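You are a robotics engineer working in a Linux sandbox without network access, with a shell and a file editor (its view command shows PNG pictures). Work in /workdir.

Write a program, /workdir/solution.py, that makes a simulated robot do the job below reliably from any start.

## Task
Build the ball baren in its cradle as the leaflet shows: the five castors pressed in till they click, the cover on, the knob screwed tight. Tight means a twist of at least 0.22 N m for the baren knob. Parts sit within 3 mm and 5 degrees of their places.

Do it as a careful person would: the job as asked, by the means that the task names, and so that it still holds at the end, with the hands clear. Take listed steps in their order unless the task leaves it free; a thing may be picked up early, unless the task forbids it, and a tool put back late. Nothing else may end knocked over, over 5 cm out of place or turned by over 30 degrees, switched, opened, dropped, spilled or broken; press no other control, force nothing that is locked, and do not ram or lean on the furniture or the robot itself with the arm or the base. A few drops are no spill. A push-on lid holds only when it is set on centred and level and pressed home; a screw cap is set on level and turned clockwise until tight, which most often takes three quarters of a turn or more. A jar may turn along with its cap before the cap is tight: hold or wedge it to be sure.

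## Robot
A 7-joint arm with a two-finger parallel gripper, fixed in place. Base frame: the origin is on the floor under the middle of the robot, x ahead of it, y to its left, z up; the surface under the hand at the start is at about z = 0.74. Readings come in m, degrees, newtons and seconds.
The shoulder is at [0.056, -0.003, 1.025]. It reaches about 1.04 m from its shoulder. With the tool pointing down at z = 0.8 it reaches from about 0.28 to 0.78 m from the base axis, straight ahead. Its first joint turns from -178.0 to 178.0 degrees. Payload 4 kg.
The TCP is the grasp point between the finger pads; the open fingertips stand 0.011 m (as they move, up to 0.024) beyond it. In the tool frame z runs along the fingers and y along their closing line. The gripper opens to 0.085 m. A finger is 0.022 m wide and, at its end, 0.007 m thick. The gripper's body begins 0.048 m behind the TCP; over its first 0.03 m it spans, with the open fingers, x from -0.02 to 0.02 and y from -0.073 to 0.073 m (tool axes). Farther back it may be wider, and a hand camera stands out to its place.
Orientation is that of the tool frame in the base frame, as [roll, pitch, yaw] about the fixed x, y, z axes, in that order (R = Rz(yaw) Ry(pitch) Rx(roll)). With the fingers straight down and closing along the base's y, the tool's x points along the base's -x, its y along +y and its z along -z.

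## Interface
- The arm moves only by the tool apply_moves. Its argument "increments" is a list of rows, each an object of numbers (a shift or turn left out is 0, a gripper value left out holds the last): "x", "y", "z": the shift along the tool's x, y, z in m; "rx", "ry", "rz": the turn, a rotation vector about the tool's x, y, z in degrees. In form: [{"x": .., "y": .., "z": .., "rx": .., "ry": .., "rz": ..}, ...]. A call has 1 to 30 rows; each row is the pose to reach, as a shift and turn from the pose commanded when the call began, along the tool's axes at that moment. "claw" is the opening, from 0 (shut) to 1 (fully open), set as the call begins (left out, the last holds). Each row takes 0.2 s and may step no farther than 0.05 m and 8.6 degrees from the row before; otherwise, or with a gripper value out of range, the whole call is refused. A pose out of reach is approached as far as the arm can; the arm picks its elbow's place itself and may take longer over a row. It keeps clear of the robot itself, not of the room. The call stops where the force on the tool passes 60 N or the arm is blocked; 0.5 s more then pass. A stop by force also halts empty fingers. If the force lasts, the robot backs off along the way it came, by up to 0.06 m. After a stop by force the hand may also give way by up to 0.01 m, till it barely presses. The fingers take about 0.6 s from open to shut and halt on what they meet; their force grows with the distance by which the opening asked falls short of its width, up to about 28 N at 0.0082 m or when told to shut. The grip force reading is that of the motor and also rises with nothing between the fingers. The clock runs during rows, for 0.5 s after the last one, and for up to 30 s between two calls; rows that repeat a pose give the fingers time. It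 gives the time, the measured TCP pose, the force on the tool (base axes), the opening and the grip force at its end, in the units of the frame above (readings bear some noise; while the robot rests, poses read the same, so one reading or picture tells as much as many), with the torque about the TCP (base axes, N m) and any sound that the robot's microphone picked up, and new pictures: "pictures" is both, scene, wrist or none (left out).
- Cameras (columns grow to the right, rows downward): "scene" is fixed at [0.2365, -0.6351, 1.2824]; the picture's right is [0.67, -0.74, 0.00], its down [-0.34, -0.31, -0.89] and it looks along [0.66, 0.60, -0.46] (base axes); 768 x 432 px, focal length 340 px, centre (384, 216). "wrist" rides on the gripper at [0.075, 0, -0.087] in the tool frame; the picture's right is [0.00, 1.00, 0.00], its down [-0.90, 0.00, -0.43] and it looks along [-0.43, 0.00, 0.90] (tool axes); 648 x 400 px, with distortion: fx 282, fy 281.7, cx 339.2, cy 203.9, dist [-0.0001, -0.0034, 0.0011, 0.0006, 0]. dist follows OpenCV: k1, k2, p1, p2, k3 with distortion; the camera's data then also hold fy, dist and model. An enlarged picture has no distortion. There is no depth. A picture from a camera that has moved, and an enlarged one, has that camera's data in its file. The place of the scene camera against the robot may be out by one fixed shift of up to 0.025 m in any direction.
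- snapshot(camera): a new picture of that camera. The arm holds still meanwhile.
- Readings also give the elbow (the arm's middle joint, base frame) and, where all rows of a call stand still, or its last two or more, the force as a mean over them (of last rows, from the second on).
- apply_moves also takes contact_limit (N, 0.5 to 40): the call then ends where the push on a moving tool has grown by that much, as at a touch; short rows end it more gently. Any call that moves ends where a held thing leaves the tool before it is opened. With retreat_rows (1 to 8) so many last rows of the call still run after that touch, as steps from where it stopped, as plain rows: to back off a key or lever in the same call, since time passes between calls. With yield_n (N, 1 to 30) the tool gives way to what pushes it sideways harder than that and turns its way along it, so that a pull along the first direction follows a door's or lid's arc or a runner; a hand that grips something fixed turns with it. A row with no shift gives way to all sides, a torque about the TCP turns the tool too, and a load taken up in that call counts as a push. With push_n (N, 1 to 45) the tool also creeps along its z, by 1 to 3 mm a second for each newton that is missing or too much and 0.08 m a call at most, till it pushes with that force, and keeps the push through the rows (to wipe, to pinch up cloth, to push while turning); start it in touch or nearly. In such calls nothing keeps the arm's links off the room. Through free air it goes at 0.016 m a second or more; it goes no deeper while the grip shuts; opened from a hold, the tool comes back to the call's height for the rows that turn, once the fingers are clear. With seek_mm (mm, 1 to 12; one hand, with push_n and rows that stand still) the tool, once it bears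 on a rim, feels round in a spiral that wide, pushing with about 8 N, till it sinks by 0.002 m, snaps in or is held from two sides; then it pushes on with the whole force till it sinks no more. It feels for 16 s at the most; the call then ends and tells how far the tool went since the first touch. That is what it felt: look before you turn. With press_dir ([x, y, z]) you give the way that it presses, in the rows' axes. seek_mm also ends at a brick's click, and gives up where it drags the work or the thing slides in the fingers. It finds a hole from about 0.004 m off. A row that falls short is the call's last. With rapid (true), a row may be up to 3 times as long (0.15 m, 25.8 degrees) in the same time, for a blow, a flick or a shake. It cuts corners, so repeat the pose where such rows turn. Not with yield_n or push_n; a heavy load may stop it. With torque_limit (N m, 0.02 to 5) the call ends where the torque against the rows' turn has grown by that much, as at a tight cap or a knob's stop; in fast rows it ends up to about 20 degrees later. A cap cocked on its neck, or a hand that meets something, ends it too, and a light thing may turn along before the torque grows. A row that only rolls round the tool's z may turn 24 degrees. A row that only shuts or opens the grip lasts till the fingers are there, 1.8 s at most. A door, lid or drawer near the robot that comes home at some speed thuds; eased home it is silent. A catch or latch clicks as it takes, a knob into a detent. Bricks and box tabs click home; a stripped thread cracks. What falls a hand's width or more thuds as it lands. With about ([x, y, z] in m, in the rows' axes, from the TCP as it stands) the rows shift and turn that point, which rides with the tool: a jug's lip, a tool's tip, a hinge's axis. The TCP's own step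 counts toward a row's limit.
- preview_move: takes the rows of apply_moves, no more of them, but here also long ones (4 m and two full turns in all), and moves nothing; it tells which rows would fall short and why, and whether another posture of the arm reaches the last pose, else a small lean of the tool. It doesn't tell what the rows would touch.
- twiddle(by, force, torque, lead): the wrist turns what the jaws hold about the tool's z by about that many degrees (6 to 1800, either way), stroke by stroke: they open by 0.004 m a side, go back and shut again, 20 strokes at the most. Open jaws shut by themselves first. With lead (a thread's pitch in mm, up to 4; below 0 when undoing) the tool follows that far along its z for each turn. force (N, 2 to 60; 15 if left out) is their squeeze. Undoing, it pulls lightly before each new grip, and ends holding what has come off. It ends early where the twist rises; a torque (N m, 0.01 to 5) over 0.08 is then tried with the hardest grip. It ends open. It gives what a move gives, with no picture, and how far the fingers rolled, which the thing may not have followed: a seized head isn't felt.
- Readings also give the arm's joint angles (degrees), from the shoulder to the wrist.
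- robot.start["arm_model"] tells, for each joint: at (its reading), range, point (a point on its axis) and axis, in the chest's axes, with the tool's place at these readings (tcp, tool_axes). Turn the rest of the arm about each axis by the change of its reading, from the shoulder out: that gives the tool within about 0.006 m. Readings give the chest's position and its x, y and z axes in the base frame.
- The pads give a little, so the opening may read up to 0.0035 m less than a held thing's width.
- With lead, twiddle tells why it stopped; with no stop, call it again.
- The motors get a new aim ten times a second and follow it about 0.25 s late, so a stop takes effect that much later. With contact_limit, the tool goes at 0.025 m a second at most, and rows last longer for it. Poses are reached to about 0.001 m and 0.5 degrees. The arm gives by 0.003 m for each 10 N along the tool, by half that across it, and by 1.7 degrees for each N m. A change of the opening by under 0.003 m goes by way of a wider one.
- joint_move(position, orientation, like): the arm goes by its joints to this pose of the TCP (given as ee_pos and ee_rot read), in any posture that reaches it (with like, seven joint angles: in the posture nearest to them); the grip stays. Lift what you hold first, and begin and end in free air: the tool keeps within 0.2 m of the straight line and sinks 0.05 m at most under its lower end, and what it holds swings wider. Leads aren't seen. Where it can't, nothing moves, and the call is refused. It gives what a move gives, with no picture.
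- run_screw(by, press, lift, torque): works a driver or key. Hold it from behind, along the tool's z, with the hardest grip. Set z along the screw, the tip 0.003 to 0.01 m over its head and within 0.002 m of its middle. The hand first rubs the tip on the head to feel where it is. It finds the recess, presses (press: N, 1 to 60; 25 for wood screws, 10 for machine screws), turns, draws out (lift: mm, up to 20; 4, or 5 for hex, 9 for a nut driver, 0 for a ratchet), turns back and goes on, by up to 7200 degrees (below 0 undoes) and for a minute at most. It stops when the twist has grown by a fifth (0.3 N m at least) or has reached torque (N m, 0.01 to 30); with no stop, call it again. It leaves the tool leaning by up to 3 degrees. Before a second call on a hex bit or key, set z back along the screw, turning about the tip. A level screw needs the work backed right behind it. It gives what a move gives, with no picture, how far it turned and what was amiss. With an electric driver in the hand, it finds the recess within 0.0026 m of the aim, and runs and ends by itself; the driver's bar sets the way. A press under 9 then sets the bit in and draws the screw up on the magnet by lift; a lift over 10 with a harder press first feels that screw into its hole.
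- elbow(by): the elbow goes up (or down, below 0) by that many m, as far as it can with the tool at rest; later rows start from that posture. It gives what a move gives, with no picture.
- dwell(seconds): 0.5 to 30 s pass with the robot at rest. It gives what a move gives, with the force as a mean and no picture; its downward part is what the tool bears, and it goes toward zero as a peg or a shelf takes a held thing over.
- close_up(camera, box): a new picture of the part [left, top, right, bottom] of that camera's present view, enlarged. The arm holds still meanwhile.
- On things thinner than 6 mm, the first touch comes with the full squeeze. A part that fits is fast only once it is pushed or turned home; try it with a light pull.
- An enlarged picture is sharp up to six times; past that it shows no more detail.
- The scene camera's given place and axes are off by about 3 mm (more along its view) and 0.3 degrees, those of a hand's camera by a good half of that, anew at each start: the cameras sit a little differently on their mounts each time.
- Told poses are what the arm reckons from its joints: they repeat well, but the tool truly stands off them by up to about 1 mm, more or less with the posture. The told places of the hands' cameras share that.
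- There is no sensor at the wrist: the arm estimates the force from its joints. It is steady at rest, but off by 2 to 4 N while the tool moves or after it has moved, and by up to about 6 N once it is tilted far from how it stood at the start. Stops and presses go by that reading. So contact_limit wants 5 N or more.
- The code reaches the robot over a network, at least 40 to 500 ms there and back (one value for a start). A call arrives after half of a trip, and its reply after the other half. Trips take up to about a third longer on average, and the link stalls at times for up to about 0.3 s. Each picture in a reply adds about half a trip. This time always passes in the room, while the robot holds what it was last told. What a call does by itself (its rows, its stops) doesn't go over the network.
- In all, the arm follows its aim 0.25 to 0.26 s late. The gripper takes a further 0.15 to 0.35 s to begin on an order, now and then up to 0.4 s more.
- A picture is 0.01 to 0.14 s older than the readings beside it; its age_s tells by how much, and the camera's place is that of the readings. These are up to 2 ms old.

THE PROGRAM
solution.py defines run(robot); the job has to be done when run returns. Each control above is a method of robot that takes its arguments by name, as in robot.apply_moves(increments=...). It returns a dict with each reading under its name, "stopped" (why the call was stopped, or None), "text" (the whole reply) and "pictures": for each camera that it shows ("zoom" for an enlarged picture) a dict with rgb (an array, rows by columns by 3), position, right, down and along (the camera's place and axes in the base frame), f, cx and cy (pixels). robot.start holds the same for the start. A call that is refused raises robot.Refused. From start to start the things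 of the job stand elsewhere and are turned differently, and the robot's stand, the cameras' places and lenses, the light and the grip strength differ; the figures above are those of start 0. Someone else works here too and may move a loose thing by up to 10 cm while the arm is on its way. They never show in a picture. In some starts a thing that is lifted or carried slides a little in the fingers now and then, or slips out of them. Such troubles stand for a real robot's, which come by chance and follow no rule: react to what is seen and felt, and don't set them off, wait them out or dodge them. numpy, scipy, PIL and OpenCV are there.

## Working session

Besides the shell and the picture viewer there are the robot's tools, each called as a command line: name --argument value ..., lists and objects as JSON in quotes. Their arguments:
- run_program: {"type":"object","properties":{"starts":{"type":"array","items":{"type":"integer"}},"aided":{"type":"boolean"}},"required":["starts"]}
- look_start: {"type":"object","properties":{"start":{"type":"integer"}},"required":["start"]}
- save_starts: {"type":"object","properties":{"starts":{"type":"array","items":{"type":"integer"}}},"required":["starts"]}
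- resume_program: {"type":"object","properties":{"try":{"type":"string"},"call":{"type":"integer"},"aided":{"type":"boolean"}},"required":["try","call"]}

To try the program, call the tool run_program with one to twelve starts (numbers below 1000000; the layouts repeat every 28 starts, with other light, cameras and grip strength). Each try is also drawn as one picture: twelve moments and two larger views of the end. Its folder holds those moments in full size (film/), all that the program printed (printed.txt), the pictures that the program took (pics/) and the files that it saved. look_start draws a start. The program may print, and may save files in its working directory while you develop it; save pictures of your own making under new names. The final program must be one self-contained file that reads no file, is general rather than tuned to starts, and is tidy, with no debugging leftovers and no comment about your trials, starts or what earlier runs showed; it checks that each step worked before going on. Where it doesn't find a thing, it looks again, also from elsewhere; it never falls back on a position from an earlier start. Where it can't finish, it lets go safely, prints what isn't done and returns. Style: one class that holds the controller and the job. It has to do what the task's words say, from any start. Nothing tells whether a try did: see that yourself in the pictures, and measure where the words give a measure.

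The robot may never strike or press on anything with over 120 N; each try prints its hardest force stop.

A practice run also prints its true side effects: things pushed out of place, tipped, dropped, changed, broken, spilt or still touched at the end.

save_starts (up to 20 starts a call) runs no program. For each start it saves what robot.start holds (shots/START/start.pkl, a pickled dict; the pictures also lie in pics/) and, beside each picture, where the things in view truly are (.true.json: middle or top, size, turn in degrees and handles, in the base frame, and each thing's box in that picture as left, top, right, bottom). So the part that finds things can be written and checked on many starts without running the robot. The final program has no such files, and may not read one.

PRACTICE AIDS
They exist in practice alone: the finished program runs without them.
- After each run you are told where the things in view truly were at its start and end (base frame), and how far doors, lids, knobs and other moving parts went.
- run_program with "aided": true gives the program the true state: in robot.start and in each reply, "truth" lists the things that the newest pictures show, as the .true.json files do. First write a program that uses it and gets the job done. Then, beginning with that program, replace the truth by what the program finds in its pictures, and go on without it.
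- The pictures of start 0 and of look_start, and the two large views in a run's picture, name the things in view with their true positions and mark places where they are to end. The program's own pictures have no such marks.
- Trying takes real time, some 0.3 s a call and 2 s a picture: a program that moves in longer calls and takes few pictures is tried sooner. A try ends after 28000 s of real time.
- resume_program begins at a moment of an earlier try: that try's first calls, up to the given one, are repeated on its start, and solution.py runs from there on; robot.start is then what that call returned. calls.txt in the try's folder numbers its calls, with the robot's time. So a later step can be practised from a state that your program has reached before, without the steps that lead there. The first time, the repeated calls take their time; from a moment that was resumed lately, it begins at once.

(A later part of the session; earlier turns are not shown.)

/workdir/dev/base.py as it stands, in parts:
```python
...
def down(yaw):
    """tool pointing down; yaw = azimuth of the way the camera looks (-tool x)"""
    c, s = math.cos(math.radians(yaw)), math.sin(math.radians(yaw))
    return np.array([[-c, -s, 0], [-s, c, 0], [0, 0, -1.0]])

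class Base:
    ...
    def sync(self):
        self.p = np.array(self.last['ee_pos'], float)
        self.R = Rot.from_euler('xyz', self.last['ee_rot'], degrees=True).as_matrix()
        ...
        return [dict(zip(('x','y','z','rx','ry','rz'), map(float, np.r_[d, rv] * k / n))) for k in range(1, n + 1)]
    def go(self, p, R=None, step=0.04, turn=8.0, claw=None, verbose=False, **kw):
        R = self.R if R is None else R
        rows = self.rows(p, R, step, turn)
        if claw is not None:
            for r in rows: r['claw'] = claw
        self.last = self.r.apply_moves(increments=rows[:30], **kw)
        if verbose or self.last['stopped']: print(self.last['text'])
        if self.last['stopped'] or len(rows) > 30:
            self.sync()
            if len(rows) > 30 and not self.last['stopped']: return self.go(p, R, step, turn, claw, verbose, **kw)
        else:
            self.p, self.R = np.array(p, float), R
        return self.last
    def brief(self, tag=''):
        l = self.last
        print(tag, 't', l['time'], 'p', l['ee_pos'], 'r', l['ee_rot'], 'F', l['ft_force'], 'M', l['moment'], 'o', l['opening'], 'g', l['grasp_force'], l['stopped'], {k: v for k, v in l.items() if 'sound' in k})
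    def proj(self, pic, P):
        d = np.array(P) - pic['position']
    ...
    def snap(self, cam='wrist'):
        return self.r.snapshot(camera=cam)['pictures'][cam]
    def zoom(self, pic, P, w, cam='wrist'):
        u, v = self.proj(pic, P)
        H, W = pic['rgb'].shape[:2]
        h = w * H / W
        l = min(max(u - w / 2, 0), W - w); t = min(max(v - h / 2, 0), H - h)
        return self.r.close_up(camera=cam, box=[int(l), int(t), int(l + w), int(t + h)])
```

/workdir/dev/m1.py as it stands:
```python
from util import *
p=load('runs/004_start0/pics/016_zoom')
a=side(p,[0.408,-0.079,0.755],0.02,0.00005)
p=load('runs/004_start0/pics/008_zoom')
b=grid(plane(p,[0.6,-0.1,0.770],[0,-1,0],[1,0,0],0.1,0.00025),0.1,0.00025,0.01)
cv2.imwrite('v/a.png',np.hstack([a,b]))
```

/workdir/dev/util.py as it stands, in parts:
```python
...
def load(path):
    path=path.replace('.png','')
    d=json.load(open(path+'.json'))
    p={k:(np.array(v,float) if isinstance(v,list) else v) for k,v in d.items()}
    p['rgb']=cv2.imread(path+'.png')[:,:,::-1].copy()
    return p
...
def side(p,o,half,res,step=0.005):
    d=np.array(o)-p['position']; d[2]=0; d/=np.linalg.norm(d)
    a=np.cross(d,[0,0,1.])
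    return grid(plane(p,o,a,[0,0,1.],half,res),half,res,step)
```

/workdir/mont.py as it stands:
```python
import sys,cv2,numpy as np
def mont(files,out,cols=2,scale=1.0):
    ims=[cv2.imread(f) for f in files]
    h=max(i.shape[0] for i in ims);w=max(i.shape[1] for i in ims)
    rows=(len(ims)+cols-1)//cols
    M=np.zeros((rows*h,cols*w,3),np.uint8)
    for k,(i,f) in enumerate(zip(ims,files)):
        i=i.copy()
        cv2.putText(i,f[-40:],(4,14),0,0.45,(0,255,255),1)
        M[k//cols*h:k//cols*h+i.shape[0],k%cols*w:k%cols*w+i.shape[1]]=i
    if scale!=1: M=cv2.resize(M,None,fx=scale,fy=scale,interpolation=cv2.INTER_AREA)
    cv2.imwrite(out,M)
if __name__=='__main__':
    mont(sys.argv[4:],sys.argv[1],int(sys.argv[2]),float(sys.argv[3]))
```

View /workdir/v/a.png

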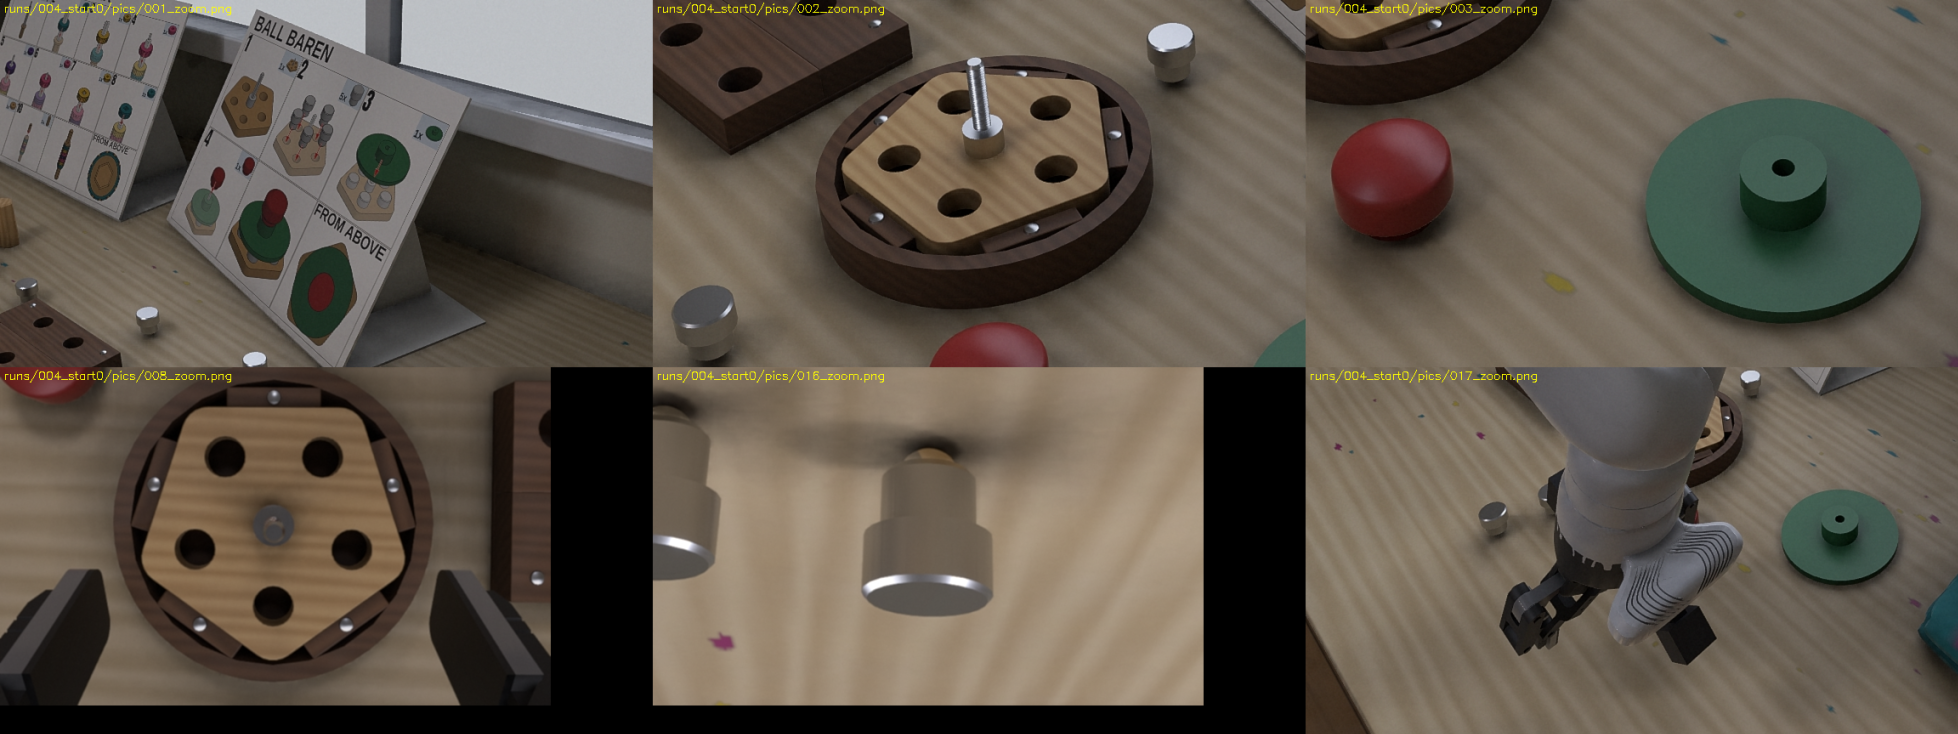

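```bash
cd /workdir && python3 dev/m1.py
```

```text
(no output)
```

View /workdir/v/a.png

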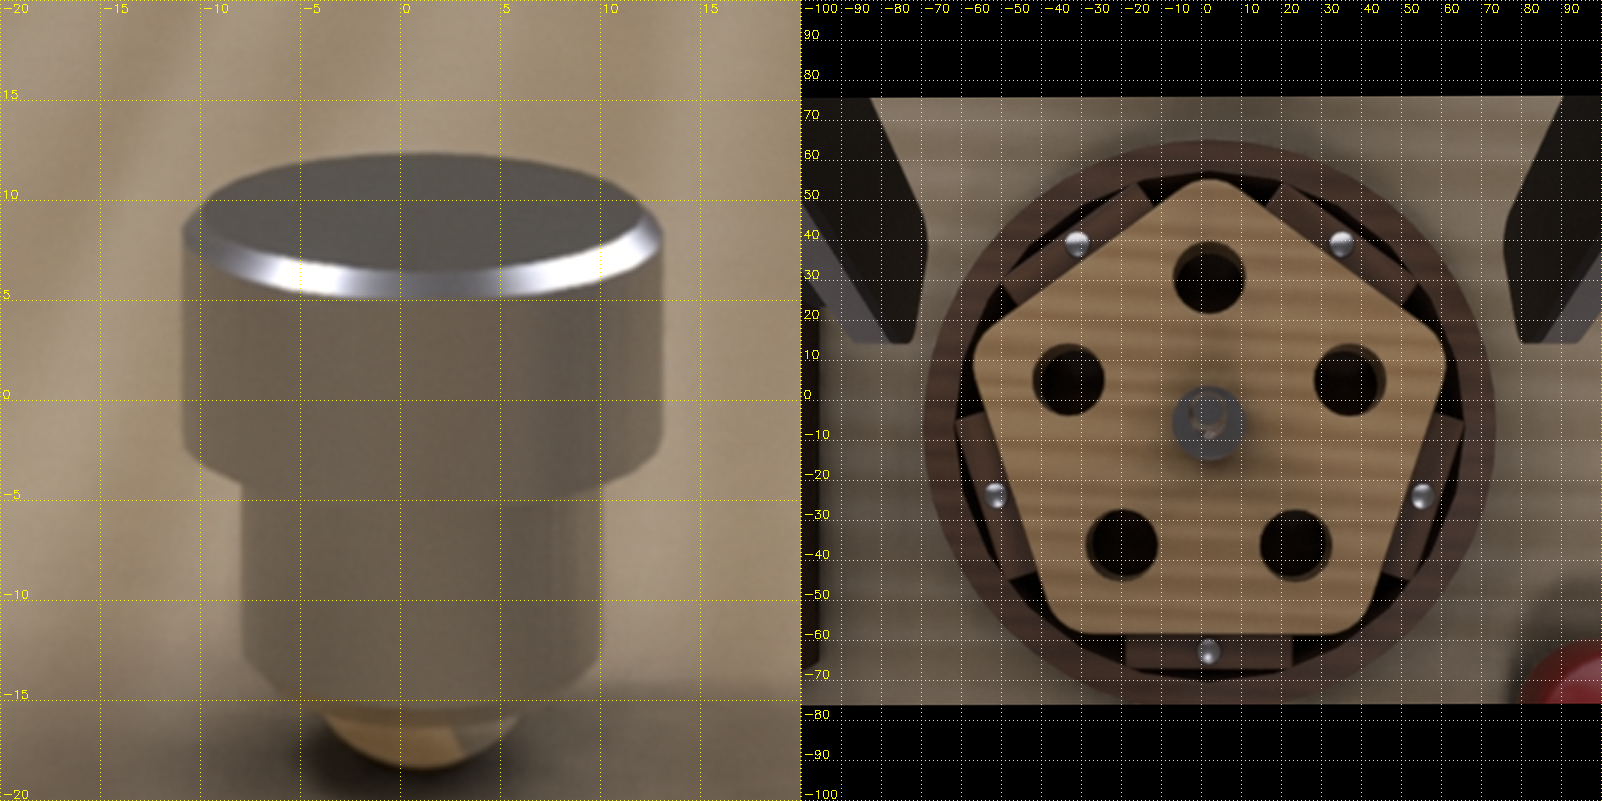

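```bash
cd /workdir && python3 - <<'EOF'
import re
s=open('dev/base.py').read()
a=s.index("    def go(");b=s.index("    def brief")
s=s[:a]+'''    def go(self, p, R=None, step=0.04, turn=8.0, claw=None, verbose=False, **kw):
        R = self.R if R is None else R
        while True:
            rows = self.rows(p, R, step, turn)
            if claw is not None:
                for r in rows: r['claw'] = claw
            self.last = self.r.apply_moves(increments=rows[:30], **kw)
            if verbose or 'reach' in self.last['text']: print(self.last['text'])
            self.sync()
            if len(rows) <= 30 or self.last['stopped']: return self.last
    def call(self, name, **kw):
        self.last = getattr(self.r, name)(**kw); self.sync(); return self.last
    def extra(self):
        std = ('time','ee_','ft_','moment','opening','grasp_','joint','elbow','chest')
        return ' | '.join(l for l in self.last['text'].split('\\n') if not l.startswith(std))
'''+s[b:]
s=s.replace("l['stopped'], {k: v for k, v in l.items() if 'sound' in k})","l['stopped'], self.extra())")
s+='''
def pose(yaw, tilt=0):
    """yaw as in down(); tilt>0 swings the fingers toward the camera's side (camera rises)"""
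    return down(yaw) @ Rot.from_euler('y', tilt, degrees=True).as_matrix()
def eul(R): return [float(v) for v in Rot.from_matrix(R).as_euler('xyz', degrees=True)]
'''
open('dev/base.py','w').write(s)
EOF
cat > dev/e3.py <<'EOF'
def run(robot):
    b = Base(robot)
    b.call('joint_move', position=[0.5,-0.3,1.15], orientation=eul(down(142)), like=[-30,20,0,80,0,80,0]); print(b.last['text'])
    sc = robot.start['pictures']['scene']
    for yaw, claw in ((142,1),(52,1),(52,0.45),(52,0.0)):
        b.go([0.5,-0.3,1.2], down(yaw), claw=claw)
        b.go([0.5,-0.3,1.2], down(yaw), claw=claw); b.brief('grip')
        b.zoom(sc, [0.5,-0.3,1.29], 420, 'scene')
    b.snap()
    b.go([0.5,-0.2,1.05], down(142), claw=1)
    S = np.array([0.6,-0.1,0.77])
    out = []
    cam = np.array([0.075,0,-0.087])
    for yaw, tilt, dist, ang in ((170,10,0.33,10),(170,0,0.2,15),(170,35,0.2,15),(110,0,0.2,15),(50,0,0.2,15),(50,0,0.3,15),(80,25,0.2,15),(170,0,0.2,5),(230,0,0.2,15),(290,0,0.2,15),(260,25,0.22,15),(170,55,0.25,10)):
        R = pose(yaw, tilt)
        d = np.array([-math.sin(math.radians(ang)),0,math.cos(math.radians(ang))])
        p = S - R @ (cam + dist * d)
        b.go(p, R); b.brief(); print(b.last['joint angles'])
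        v = 204 + 282*math.tan(math.radians(ang-25.5)); w = 282*0.19/dist; h = w*400/648
        z = robot.close_up(camera='wrist', box=[int(339-w/2), int(max(0,v-h/2)), int(339+w/2), int(v+h/2)])['pictures']['zoom']
        out.append((b.p, b.R, z))
    pickle.dump(out, open('cal.pkl','wb'))
    b.go([0.45,-0.1,1.0], down(170))
EOF
cat dev/base.py dev/e3.py > solution.py
```

```text
(no output)
```

run_program --starts '[0]'

```text
start 0: the program crashed; ended at 7 s after 2 calls; force stops 0; side effects: none; picture: runs/005_start0/film.png
truly, at the start (base frame, m): baren cover middle [0.617, -0.32, 0.751], turned 99.0 degrees; ball castor middle [0.689, 0.045, 0.754], turned -115.0 degrees; ball castor middle [0.637, 0.197, 0.754], turned 177.0 degrees; ball castor middle [0.408, -0.079, 0.754], turned 120.0 degrees; ball castor middle [0.709, -0.101, 0.754], turned -26.0 degrees; ball castor middle [0.457, -0.096, 0.754], turned -134.0 degrees; baren knob middle [0.515, -0.207, 0.756], turned 154.0 degrees; orange t-shirt middle [0.425, -0.556, 0.772], its own corners (two of the hem, then the upper outer ends) [[0.457, -0.577, 0.741], [0.457, -0.558, 0.743], [0.409, -0.465, 0.741], [0.489, -0.617, 0.746]], the middle of its top edge [0.314, -0.59, 0.744], 21% lying open
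truly, at the end (base frame, m): baren cover middle [0.617, -0.32, 0.751], turned 99.0 degrees; ball castor middle [0.689, 0.045, 0.754], turned -115.0 degrees; ball castor middle [0.637, 0.197, 0.754], turned 177.0 degrees; ball castor middle [0.408, -0.079, 0.754], turned 120.0 degrees; ball castor middle [0.709, -0.101, 0.754], turned -26.0 degrees; ball castor middle [0.457, -0.096, 0.754], turned -134.0 degrees; baren knob middle [0.515, -0.207, 0.756], turned 154.0 degrees; baren sole middle [0.6, -0.1, 0.784], turned -90.0 degrees
time: 7.0
ee_pos: [0.4999, -0.2999, 1.1502]
ee_rot: [-179.9, 0.1, -37.8]
ft_force: [-1.1, -0.4, -0.2]
moment: [-0.03, -0.13, 0.21]
opening: 0.0852
grasp_force: 0.1
joint angles: [-32.0, 32.9, 6.3, 42.0, -3.6, 105.3, -1.4]
elbow: [0.2519, -0.1263, 1.3781]
chest position: [0.0, -0.0, 1.0249]
chest axes: [[1.0, 0.0, 0.0], [0.0, 1.0, 0.0], [0.0, 0.0, 1.0]]
Traceback (most recent call last):
  File "solution.py", line 64, in run
    b.go([0.5,-0.3,1.2], down(yaw), claw=claw)
    ~~~~^^^^^^^^^^^^^^^^^^^^^^^^^^^^^^^^^^^^^^
  File "solution.py", line 30, in go
    self.last = self.r.apply_moves(increments=rows[:30], **kw)
                ~~~~~~~~~~~~~~~~~~^^^^^^^^^^^^^^^^^^^^^^^^^^^^
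Refused: a row must be an object with the names that the interface gives
```

```bash
cd /workdir && python3 - <<'EOF'
s=open('dev/base.py').read()
s=s.replace("""            if claw is not None:
                for r in rows: r['claw'] = claw
""","""            if claw is not None: kw['claw'] = claw
""")
open('dev/base.py','w').write(s)
EOF
sed -i 's/\[0.5,-0.3,1.2\]/[0.48,-0.3,1.18]/g; s/\[0.5,-0.3,1.29\]/[0.48,-0.3,1.27]/' dev/e3.py
cat dev/base.py dev/e3.py > solution.py
```

```text
(no output)
```

run_program --starts '[0]' --aided true

```text
start 0: the program ran to its end; ended at 49 s after 40 calls; force stops 0; side effects: none; picture: runs/006_start0/film.png
truly, at the start (base frame, m): baren cover middle [0.617, -0.32, 0.751], turned 99.0 degrees; ball castor middle [0.689, 0.045, 0.754], turned -115.0 degrees; ball castor middle [0.637, 0.197, 0.754], turned 177.0 degrees; ball castor middle [0.408, -0.079, 0.754], turned 120.0 degrees; ball castor middle [0.709, -0.101, 0.754], turned -26.0 degrees; ball castor middle [0.457, -0.096, 0.754], turned -134.0 degrees; baren knob middle [0.515, -0.207, 0.756], turned 154.0 degrees; orange t-shirt middle [0.425, -0.556, 0.772], its own corners (two of the hem, then the upper outer ends) [[0.457, -0.577, 0.741], [0.457, -0.558, 0.743], [0.409, -0.465, 0.741], [0.489, -0.617, 0.746]], the middle of its top edge [0.314, -0.59, 0.744], 21% lying open
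truly, at the end (base frame, m): baren cover middle [0.617, -0.32, 0.751], turned 99.0 degrees; ball castor middle [0.689, 0.045, 0.754], turned -115.0 degrees; ball castor middle [0.637, 0.197, 0.754], turned 177.0 degrees; ball castor middle [0.408, -0.079, 0.754], turned 120.0 degrees; ball castor middle [0.709, -0.101, 0.754], turned -26.0 degrees; ball castor middle [0.457, -0.096, 0.754], turned -134.0 degrees; baren knob middle [0.515, -0.207, 0.756], turned 154.0 degrees; baren sole middle [0.6, -0.1, 0.784], turned -90.0 degrees
778, -0.0971, 0.8764] r [180.0, -0.2, -9.7] F [-1.0, -0.6, 0.9] M [0.07, 0.04, 0.21] o 0.0852 g 0.1 None 
[-13.5, 38.5, -4.6, 84.1, 3.4, 57.3, -1.7]
 t 25.0 p [0.5203, -0.0857, 0.844] r [-179.9, -34.9, -10.4] F [0.6, -1.0, -1.8] M [0.05, 0.02, 0.17] o 0.0852 g 0.0 None 
[-8.9, 27.6, 2.7, 134.7, 5.7, -17.3, -5.5]
 t 27.4 p [0.5922, -0.0787, 0.8755] r [179.9, -0.1, -70.1] F [-0.7, 0.6, -0.1] M [-0.2, 0.04, 0.1] o 0.0852 g 0.1 None 
[7.0, 41.4, 27.2, 82.2, -20.1, 61.2, -46.0]
 t 29.6 p [0.6153, -0.0813, 0.8759] r [-179.6, -0.2, -129.6] F [-0.4, 1.2, -0.2] M [-0.18, -0.04, 0.02] o 0.0852 g 0.1 None 
[13.2, 46.9, 41.2, 77.2, -31.2, 67.1, -98.8]
 t 31.0 p [0.5979, -0.1029, 0.9738] r [179.7, 0.2, -130.1] F [1.1, 0.6, -1.0] M [-0.09, 0.21, 0.07] o 0.0852 g 0.0 None 
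[11.1, 39.9, 43.5, 70.8, -26.9, 79.5, -99.8]
 t 32.7 p [0.6125, -0.0352, 0.8568] r [180.0, -25.1, -100.1] F [-1.5, -0.7, 0.7] M [0.03, -0.23, 0.31] o 0.0852 g 0.1 None 
[30.9, 54.4, 44.7, 74.3, -11.1, 66.1, -94.7]
 t 35.7 p [0.5426, -0.0894, 0.8811] r [-179.7, -0.1, -9.8] F [1.2, -0.8, -0.6] M [0.15, 0.27, 0.18] o 0.0852 g 0.0 None 
[-6.0, 33.9, 7.5, 91.9, -5.5, 54.4, 5.7]
 t 37.9 p [0.5853, -0.119, 0.8763] r [180.0, 0.3, 49.7] F [-0.6, 1.2, 0.8] M [-0.24, 0.05, 0.14] o 0.0852 g 0.0 None 
[-17.2, 40.3, -7.8, 80.9, 6.2, 59.4, 57.8]
 t 40.1 p [0.6081, -0.1212, 0.8763] r [179.9, 0.1, 110.1] F [0.1, -1.3, 0.0] M [0.07, 0.08, 0.13] o 0.0852 g 0.1 None 
[-24.8, 44.9, -23.1, 75.3, 18.2, 63.3, 109.7]
 t 41.9 p [0.5881, -0.1691, 0.8764] r [-179.9, -25.0, 79.8] F [0.4, 0.6, 0.3] M [-0.21, 0.2, 0.1] o 0.0852 g 0.1 None 
[-44.0, 51.0, -27.7, 70.3, -3.2, 68.8, 105.7]
time: 45.1
ee_pos: [0.4862, -0.0973, 0.8449]
ee_rot: [173.3, -48.1, 16.7]
ft_force: [0.5, -0.5, -0.5]
moment: [0.01, 0.12, 0.08]
opening: 0.0852
grasp_force: 0.0
joint angles: [-76.7, 63.7, -69.0, 144.9, -27.1, -44.2, 88.1]
elbow: [0.137, -0.3671, 1.216]
out of reach, approached as far as the arm can: row 10 (row 10: joint 4 at its end (1 is at the shoulder); short by 0.013 m and 7.0 degrees)
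joints allow a turn about the tool's z of: [320.0, -140.0]
chest position: [0.0, -0.0, 1.0249]
chest axes: [[1.0, 0.0, 0.0], [0.0, 1.0, 0.0], [0.0, 0.0, 1.0]]
 t 45.1 p [0.4862, -0.0973, 0.8449] r [173.3, -48.1, 16.7] F [0.5, -0.5, -0.5] M [0.01, 0.12, 0.08] o 0.0852 g 0.0 None out of reach, approached as far as the arm can: row 10 (row 10: joint 4 at its end (1 is at the shoulder); short by 0.013 m and 7.0 degrees)
[-76.7, 63.7, -69.0, 144.9, -27.1, -44.2, 88.1]
```

```bash
cd /workdir; P=runs/006_start0/pics; ls $P | grep png | tr '\n' ' '; grep grip runs/006_start0/printed.txt; cat > dev/m2.py <<'EOF'
from util import *
import glob
f=sorted(glob.glob('runs/006_start0/pics/*zoom.png'))
ims=[side(load(x),[0.48,-0.3,1.28],0.16,0.0004,0.02) for x in f[:4]]
cv2.imwrite('v/a.png',np.vstack([np.hstack(ims[:2]),np.hstack(ims[2:])[200:]]))
EOF
python3 dev/m2.py
```

```text
000_scene.png 000_wrist.png 005_zoom.png 009_zoom.png 012_zoom.png 015_zoom.png 016_wrist.png 020_zoom.png 022_zoom.png 024_zoom.png 027_zoom.png 029_zoom.png 031_zoom.png 034_zoom.png 036_zoom.png 039_zoom.png 041_zoom.png 043_zoom.png 046_zoom.png grip t 8.7 p [0.4805, -0.3008, 1.1804] r [179.9, 0.1, -38.2] F [0.5, 0.4, 0.6] M [-0.11, 0.12, 0.21] o 0.0852 g 0.1 None 
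grip t 12.4 p [0.48, -0.3, 1.179] r [179.8, 0.1, -128.0] F [0.1, -0.5, 1.4] M [0.08, -0.01, 0.25] o 0.0852 g 0.0 None 
grip t 14.8 p [0.4796, -0.3, 1.1803] r [179.9, 0.1, -128.0] F [-0.2, -0.9, -0.5] M [0.08, 0.16, 0.08] o 0.0384 g 0.0 None 
grip t 17.0 p [0.4798, -0.3, 1.1797] r [-179.6, 0.0, -128.0] F [1.3, 1.1, 0.3] M [-0.17, 0.32, 0.18] o 0.0 g 22.8 None 
```

View /workdir/v/a.png

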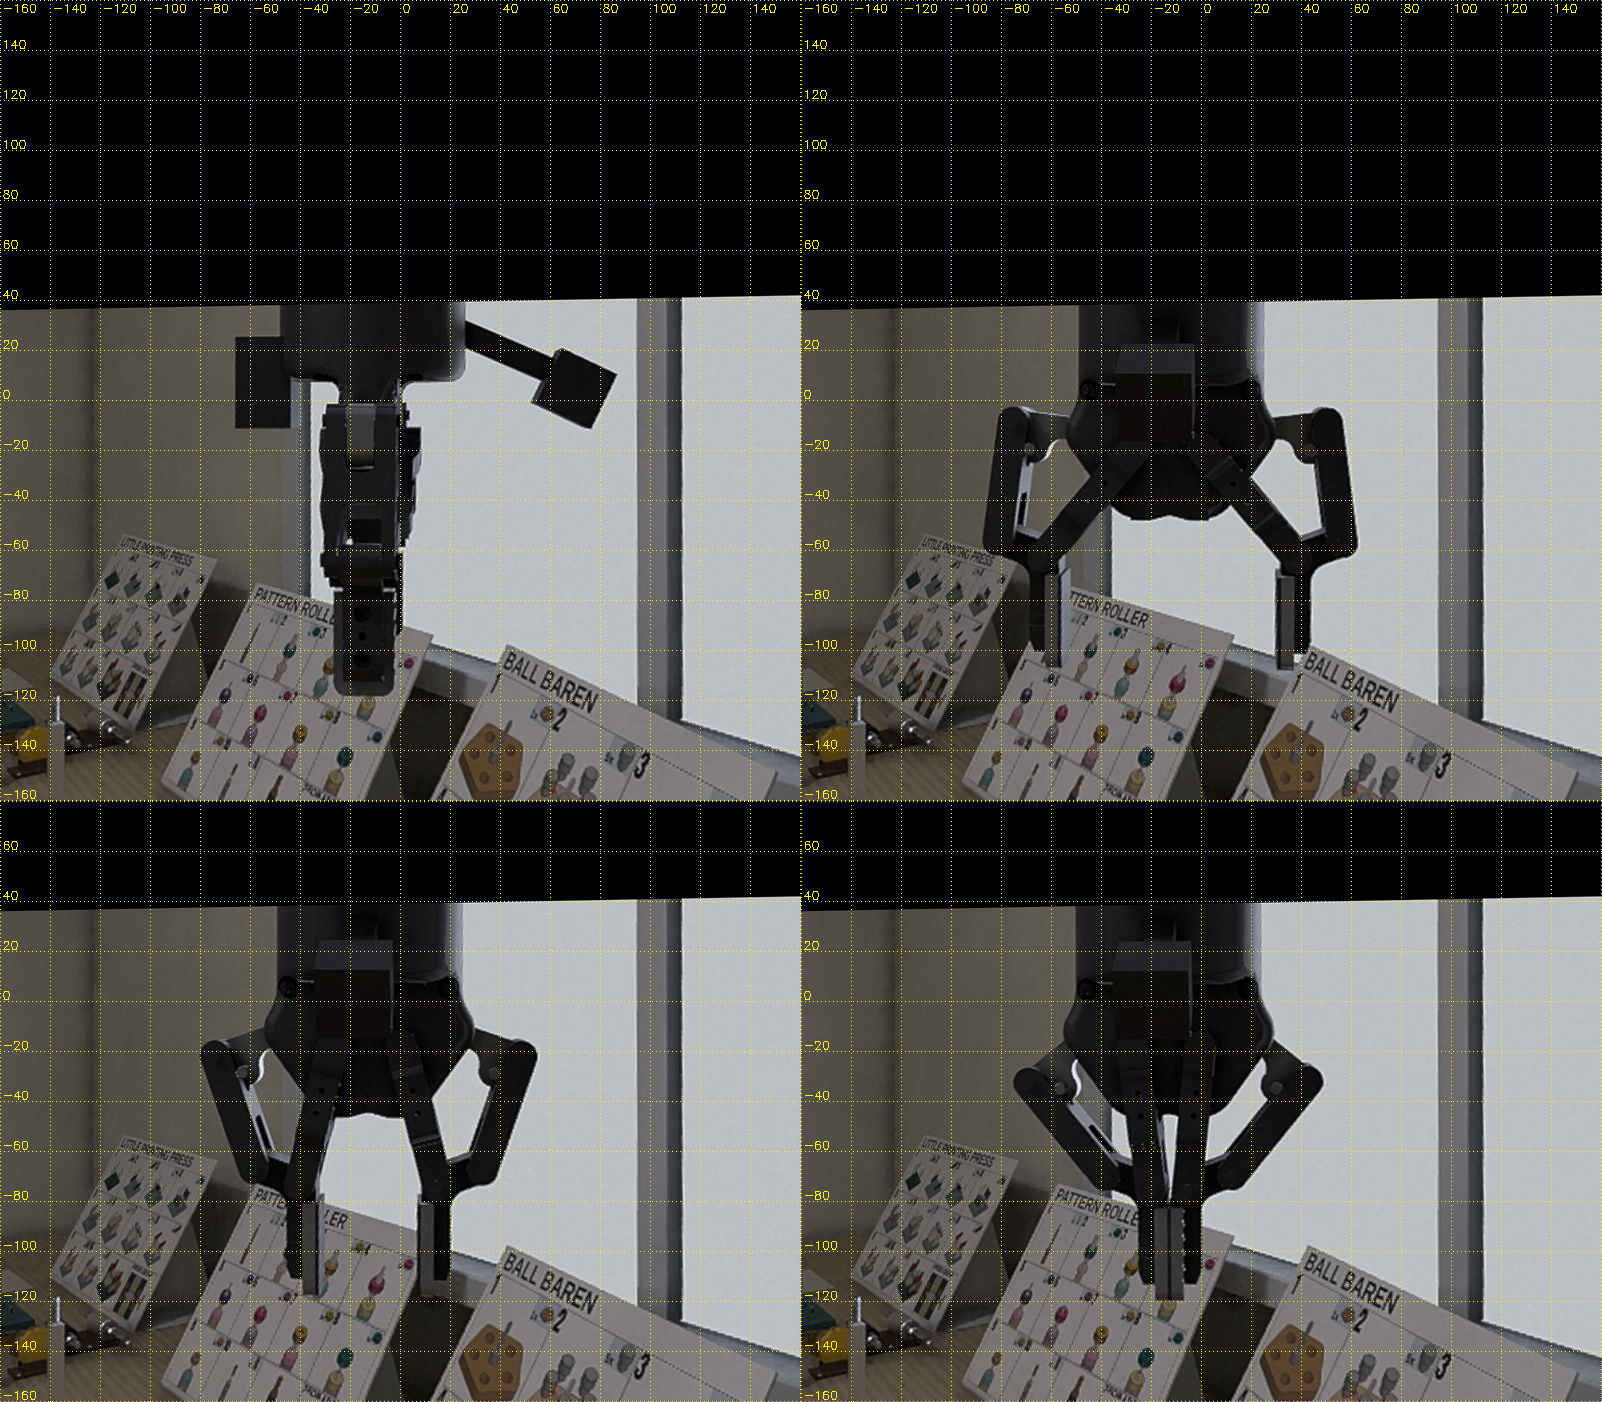

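```bash
cd /workdir && cat > dev/m3.py <<'EOF'
import pickle, numpy as np, cv2, sys
from scipy.spatial.transform import Rotation as Rot
from scipy.optimize import least_squares
data=pickle.load(open(sys.argv[1],'rb'))
for p,R,z in data[:4]:
    A=np.c_[z['right'],z['down'],z['along']]
    print(R.T@(z['position']-p), Rot.from_matrix(R.T@A).as_euler('xyz',degrees=True), z['f'],z['cx'],z['cy'],z['rgb'].shape)
def proj(z,P,c):
    A=np.c_[z['right'],z['down'],z['along']]
    q=(P-z['position']-A@c[:3])@(A@Rot.from_rotvec(c[3:6]).as_matrix())
    return q[...,:2]/q[...,2:]*z['f']*(1+c[6])+[z['cx'],z['cy']]
a=np.linspace(0,2*np.pi,32,endpoint=False)
def pts(s,dr=0):
    h=s[3]+np.arange(5)*2*np.pi/5
    C=np.c_[s[0]+s[4]*np.cos(h),s[1]+s[4]*np.sin(h),np.full(5,s[2])]
    return (C[:,None]+(s[5]+dr)*np.c_[np.cos(a),np.sin(a),0*a]).reshape(-1,3)
def measure(z,s,c,span,shift):
    g=cv2.GaussianBlur(z['rgb'].astype(np.float32)[...,0],(0,0),0.8)
    d=np.linspace(-span,span,81)
    uv=np.stack([proj(z,pts(s,x),c) for x in d],1)+shift
    v=cv2.remap(g,uv[...,0].astype(np.float32),uv[...,1].astype(np.float32),cv2.INTER_CUBIC)
    gr=np.gradient(v,axis=1); k=gr.argmax(1)
    n=uv[:,-1]-uv[:,0]
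    t=proj(z,pts(s),c).reshape(5,32,2); t=(np.roll(t,1,1)-np.roll(t,-1,1)).reshape(-1,2); t/=np.linalg.norm(t,axis=1)[:,None]
    return uv[np.arange(len(k)),k],np.c_[t[:,1],-t[:,0]]
s=np.array([0.6,-0.1,0.768,0,0.037,0.0092]);c=np.zeros(7)
def coarse(z):
    g=cv2.GaussianBlur(z['rgb'].astype(np.float32)[...,0],(0,0),1.5)
    i=proj(z,pts(s,-0.0015),c);o=proj(z,pts(s,0.0015),c)
    S=np.mgrid[-40:41,-40:41].reshape(2,-1).T
    f=lambda q:cv2.remap(g,(q[None,:,0]+S[:,:1]).astype(np.float32),(q[None,:,1]+S[:,1:]).astype(np.float32),1).mean(1)
    return S[(f(o)-f(i)).argmax()]
sh=[coarse(z) for _,_,z in data]; print(sh)
M=[measure(z,s,c,0.0025,h) for (_,_,z),h in zip(data,sh)]
def solve(idx,free,x0,M):
    x=x0.copy()
    def res(y):
        x[free]=y
        return np.concatenate([((proj(data[i][2],pts(x[:6]),x[6:])-M[i][0])*M[i][1]).sum(1) for i in idx])
    r=least_squares(res,x[free],loss='cauchy',f_scale=2,x_scale=0.001); res(r.x)
    return x
np.set_printoptions(precision=2,suppress=True,linewidth=200)
x=solve(range(len(data)),list(range(12)),np.r_[s,c],M); print(x*1000)
M=[measure(z,x[:6],x[6:],0.002,0) for (_,_,z) in data]
for free in (list(range(13)),list(range(12))):
    x[12]=0
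    x=solve(range(len(data)),free,x,M); print(x*1000)
    for i in range(len(data)):
        print('  ',i,(solve([i],[0,1,2,3],x,M)-x)[:4]*1000)
EOF
python3 dev/m3.py runs/006_start0/cal.pkl;  P=runs/006_start0/pics; python3 mont.py v/a.png 4 0.6 $(ls $P/*zoom.png | tail -12) $P/016_wrist.png
```

```text
[ 0.07493098  0.00069853 -0.08691122] [-2.54173655e+01 -3.29844540e-02  8.99463810e+01] 1117.2 326.9 512.3 (398, 648, 3)
[ 0.07520698  0.00079076 -0.08663801] [-2.55009068e+01  4.94722848e-02  9.00698990e+01] 677.0 326.0 325.3 (398, 648, 3)
[ 0.0749983   0.00066035 -0.0871681 ] [-2.54736936e+01  2.01016074e-02  8.99990516e+01] 677.0 326.0 325.3 (398, 648, 3)
[ 7.55062697e-02 -8.59841729e-06 -8.70684970e-02] [-2.54678165e+01 -4.25933452e-02  8.99403704e+01] 677.0 326.0 325.3 (398, 648, 3)
[array([ 4, 13]), array([3, 8]), array([ 1, 13]), array([11, -2]), array([  7, -18]), array([  7, -17]), array([12, -5]), array([ 4, 12]), array([-12,   6]), array([-17,  -8]), array([-18,   6]), array([-8, 16])]
[ 595.54 -100.78  765.42   16.56   38.06    9.35    0.84    1.     -1.13   -0.34    3.85  -18.4     0.  ]
[ 595.54 -100.78  765.45   16.52   38.11    9.36    0.85    0.8    -0.45   -1.51    3.79  -18.49   -4.61]
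   0 [-0.02 -0.03  0.52 -0.04]
   1 [-0.03 -0.18 -0.04 -0.35]
   2 [0.25 0.29 0.4  1.01]
   3 [0.01 0.17 0.01 0.79]
   4 [-0.33 -0.26 -0.19 -0.5 ]
   5 [-0.09 -0.01  0.03  0.14]
   6 [-0.09  0.33 -0.14  0.99]
   7 [ 0.12 -0.05 -0.19 -1.21]
   8 [-0.06 -0.11  0.12 -1.15]
   9 [ 0.15 -0.03  0.01 -0.08]
   10 [-0.17 -0.25 -0.64 -0.44]
   11 [ 0.5   0.57 -0.47  1.32]
[ 595.54 -100.78  765.44   16.52   38.06    9.35    0.84    0.99   -1.07   -0.36    3.83  -18.48    0.  ]
   0 [-0.03 -0.03  0.24 -0.06]
   1 [-0.02 -0.18 -0.02 -0.34]
   2 [0.24 0.29 0.44 1.  ]
   3 [0.02 0.16 0.04 0.77]
   4 [-0.33 -0.27 -0.13 -0.52]
   5 [-0.07  0.03 -0.23  0.14]
   6 [-0.08  0.34 -0.1   0.98]
   7 [ 0.12 -0.05 -0.02 -1.21]
   8 [-0.04 -0.11  0.16 -1.11]
   9 [ 0.15 -0.02  0.06 -0.03]
   10 [-0.16 -0.24 -0.66 -0.43]
   11 [ 0.53  0.6  -0.5   1.34]
```

View /workdir/v/a.png

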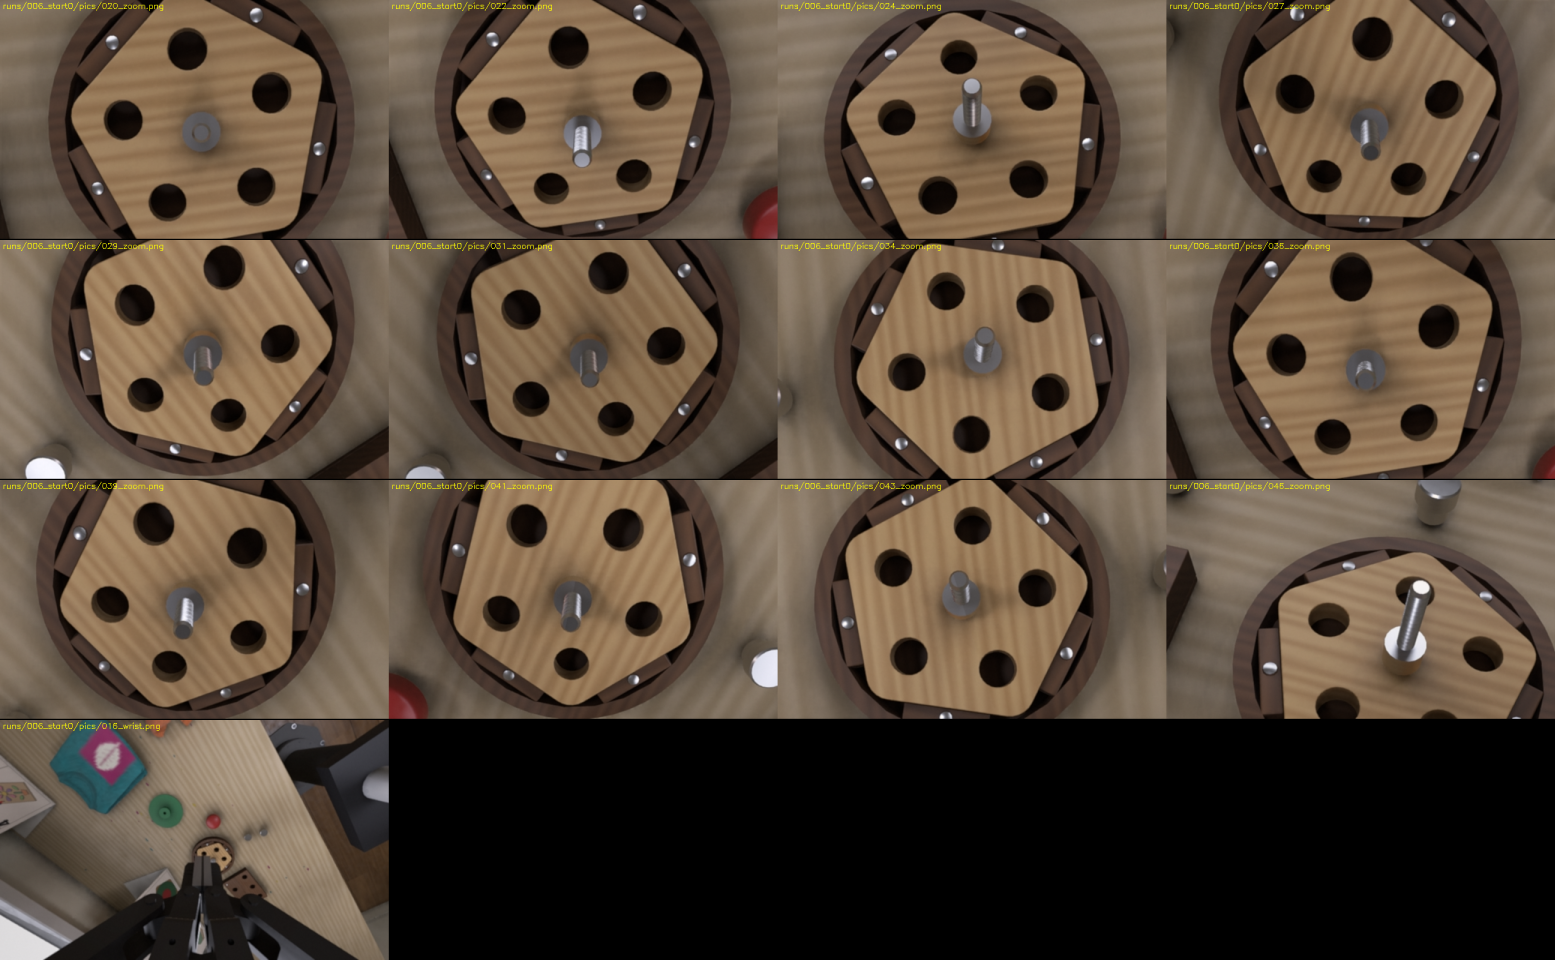

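```bash
cd /workdir && cat > dev/e4.py <<'EOF'
def run(robot):
    b = Base(robot)
    b.call('joint_move', position=[0.45,-0.2,1.05], orientation=eul(down(170)), like=[-30,20,0,80,0,80,0])
    S = np.array([0.5955,-0.1005])
    def hand(): robot.close_up(camera='wrist', box=[258,205,420,305])
    def exact(p,R,**kw):
        b.go(p,R,**kw); b.go(p,R)
    for k,(c,yaw) in enumerate((([0.457,-0.096],180),([0.408,-0.079],180),([0.689,0.045],110),([0.637,0.197],120),([0.709,-0.101],80))):
        exact([*c,0.83], down(yaw), claw=0.5) if k else (b.go([*c,0.9], down(yaw)), exact([*c,0.83], down(yaw), claw=0.5))
        exact([*c,0.7815], down(yaw)); b.brief('at')
        if k==0: hand()
        b.call('apply_moves', increments=[{'z':0}], claw=0); b.brief('shut')
        b.go([*c,0.86]); b.brief('lift'); hand()
        a = k*72
        h = S+0.038*np.array([math.cos(math.radians(a)),math.sin(math.radians(a))])
        y = a if 80<a<260 else (a+180)%360
        b.go([*h,0.86],down(y)); exact([*h,0.812],down(y)); b.brief('over')
        if k==0:
            hand()
            for i in range(14):
                b.call('apply_moves', increments=[{'z':0.002}]*3); b.brief(' step')
                if b.last['ft_force'][2]>30: break
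            hand()
        elif k==1:
            b.go([*h,0.78], step=0.003, contact_limit=35); b.brief('push')
        else:
            b.go([*h,0.78], step=0.002, contact_limit=6); b.brief('touch')
        b.call('apply_moves', increments=[{'z':0}], claw=0.38); b.brief('open')
        b.go([*h,0.82]); hand()
        if k>=2:
            exact([*h,0.81], down(y), claw=0)
            for i in range(16):
                b.call('apply_moves', increments=[{'z':0.002}]*3); b.brief(' press')
                if b.last['ft_force'][2]>35: break
            b.go([*h,0.82])
        b.go([*h,0.86], claw=0.5)
    b.go([0.58,-0.1,0.88], down(170), claw=1)
    robot.close_up(camera='wrist', box=[205,70,473,235])
EOF
cat dev/base.py dev/e4.py > solution.py
```

```text
(no output)
```

run_program --starts '[0]' --aided true

```text
start 0: the program ran to its end; ended at 177 s after 150 calls; force stops 0; side effects: none; picture: runs/007_start0/film.png
truly, at the start (base frame, m): baren cover middle [0.617, -0.32, 0.751], turned 99.0 degrees; ball castor middle [0.689, 0.045, 0.754], turned -115.0 degrees; ball castor middle [0.637, 0.197, 0.754], turned 177.0 degrees; ball castor middle [0.408, -0.079, 0.754], turned 120.0 degrees; ball castor middle [0.709, -0.101, 0.754], turned -26.0 degrees; ball castor middle [0.457, -0.096, 0.754], turned -134.0 degrees; baren knob middle [0.515, -0.207, 0.756], turned 154.0 degrees; orange t-shirt middle [0.425, -0.556, 0.772], its own corners (two of the hem, then the upper outer ends) [[0.457, -0.577, 0.741], [0.457, -0.558, 0.743], [0.409, -0.465, 0.741], [0.489, -0.617, 0.746]], the middle of its top edge [0.314, -0.59, 0.744], 21% lying open
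truly, at the end (base frame, m): baren cover middle [0.617, -0.32, 0.751], turned 99.0 degrees; ball castor middle [0.751, -0.031, 0.754], turned -162.0 degrees; ball castor middle [0.565, -0.122, 0.764], turned -88.0 degrees; ball castor middle [0.469, -0.072, 0.751], turned 115.0 degrees; ball castor middle [0.607, -0.136, 0.764], turned 2.0 degrees; ball castor middle [0.633, -0.1, 0.764], turned -133.0 degrees; baren knob middle [0.515, -0.207, 0.756], turned 154.0 degrees; baren sole middle [0.6, -0.1, 0.784], turned -90.0 degrees; baren leaflet middle [0.905, 0.016, 0.873], turned -105.0 degrees; diamond pattern ring middle [0.55, 0.305, 0.748], turned -76.0 degrees; ribbed ring middle [0.63, 0.305, 0.748], turned -102.0 degrees
0.6074, -0.1366, 0.7922] r [179.9, 0.0, -72.2] F [-0.9, -1.2, -0.2] M [0.09, -0.04, 0.25] o 0.0324 g 0.1 None mean force: [-0.73, -0.35, -0.2]
 press t 156.6 p [0.6069, -0.1366, 0.8077] r [179.9, 0.0, -71.7] F [0.6, -1.0, 1.6] M [0.09, 0.07, 0.19] o 0.0 g 22.5 None mean force: [0.87, -0.94, 1.71]
 press t 157.8 p [0.607, -0.1366, 0.8054] r [179.9, 0.0, -71.7] F [0.4, -1.6, 1.5] M [0.12, 0.14, 0.23] o 0.0 g 22.5 None mean force: [0.49, -1.41, 1.23]
 press t 158.9 p [0.6072, -0.1368, 0.8036] r [179.9, 0.0, -71.7] F [0.8, -0.3, 1.9] M [0.04, 0.29, 0.11] o 0.0 g 22.1 None mean force: [0.61, -0.48, 1.94]
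 press t 160.1 p [0.6072, -0.1369, 0.8017] r [179.9, 0.0, -71.7] F [0.2, -0.7, 1.3] M [0.07, 0.1, 0.14] o 0.0 g 22.1 None mean force: [0.4, -0.51, 1.26]
 press t 161.2 p [0.6076, -0.137, 0.8013] r [180.0, -0.1, -71.7] F [-0.6, -0.7, 3.2] M [0.02, 0.0, 0.11] o 0.0 g 17.8 None mean force: [-0.52, -0.76, 3.3]
 press t 162.4 p [0.6076, -0.137, 0.8013] r [180.0, -0.1, -71.7] F [-0.5, -0.8, 5.2] M [-0.03, 0.06, 0.12] o 0.0 g 18.1 None mean force: [-0.52, -1.09, 5.48]
 press t 163.6 p [0.6076, -0.137, 0.8013] r [-179.9, -0.1, -71.7] F [-1.4, -0.6, 8.9] M [0.01, 0.13, 0.11] o 0.0 g 17.4 None mean force: [-1.38, -0.74, 8.91]
 press t 164.7 p [0.6076, -0.137, 0.8013] r [-179.9, -0.1, -71.7] F [-2.9, -0.2, 12.7] M [0.01, 0.12, 0.13] o 0.0 g 18.1 None mean force: [-2.95, -0.31, 12.62]
 press t 165.9 p [0.6076, -0.137, 0.8012] r [-179.9, -0.1, -71.7] F [-4.1, -0.3, 16.2] M [0.07, 0.13, 0.16] o 0.0 g 18.3 None mean force: [-4.08, -0.29, 16.12]
 press t 167.0 p [0.6076, -0.137, 0.8012] r [-179.9, -0.1, -71.7] F [-5.1, 0.1, 19.4] M [0.08, 0.21, 0.15] o 0.0 g 18.0 None mean force: [-5.31, -0.01, 19.48]
 press t 168.2 p [0.6076, -0.1369, 0.8012] r [-179.8, -0.1, -71.7] F [-6.5, 0.3, 22.8] M [0.08, 0.21, 0.14] o 0.0 g 17.7 None mean force: [-6.43, 0.33, 22.99]
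 press t 169.3 p [0.6077, -0.1369, 0.8012] r [-179.8, -0.1, -71.7] F [-7.4, 0.3, 26.5] M [0.17, 0.3, 0.14] o 0.0 g 18.2 None mean force: [-7.59, 0.43, 26.58]
 press t 170.5 p [0.6076, -0.1369, 0.8012] r [-179.7, -0.1, -71.7] F [-8.6, 1.1, 29.0] M [0.25, 0.17, 0.1] o 0.0 g 18.3 None mean force: [-8.24, 0.92, 29.11]
 press t 171.6 p [0.6077, -0.1369, 0.8012] r [-179.7, -0.1, -71.7] F [-9.6, 1.7, 32.3] M [0.23, 0.22, 0.11] o 0.0 g 17.6 None mean force: [-9.59, 1.39, 32.22]
 press t 172.8 p [0.6076, -0.137, 0.801] r [-179.7, -0.1, -71.7] F [-11.0, 2.1, 35.5] M [0.23, 0.23, 0.1] o 0.0 g 17.7 None mean force: [-11.04, 1.6, 35.4]
```

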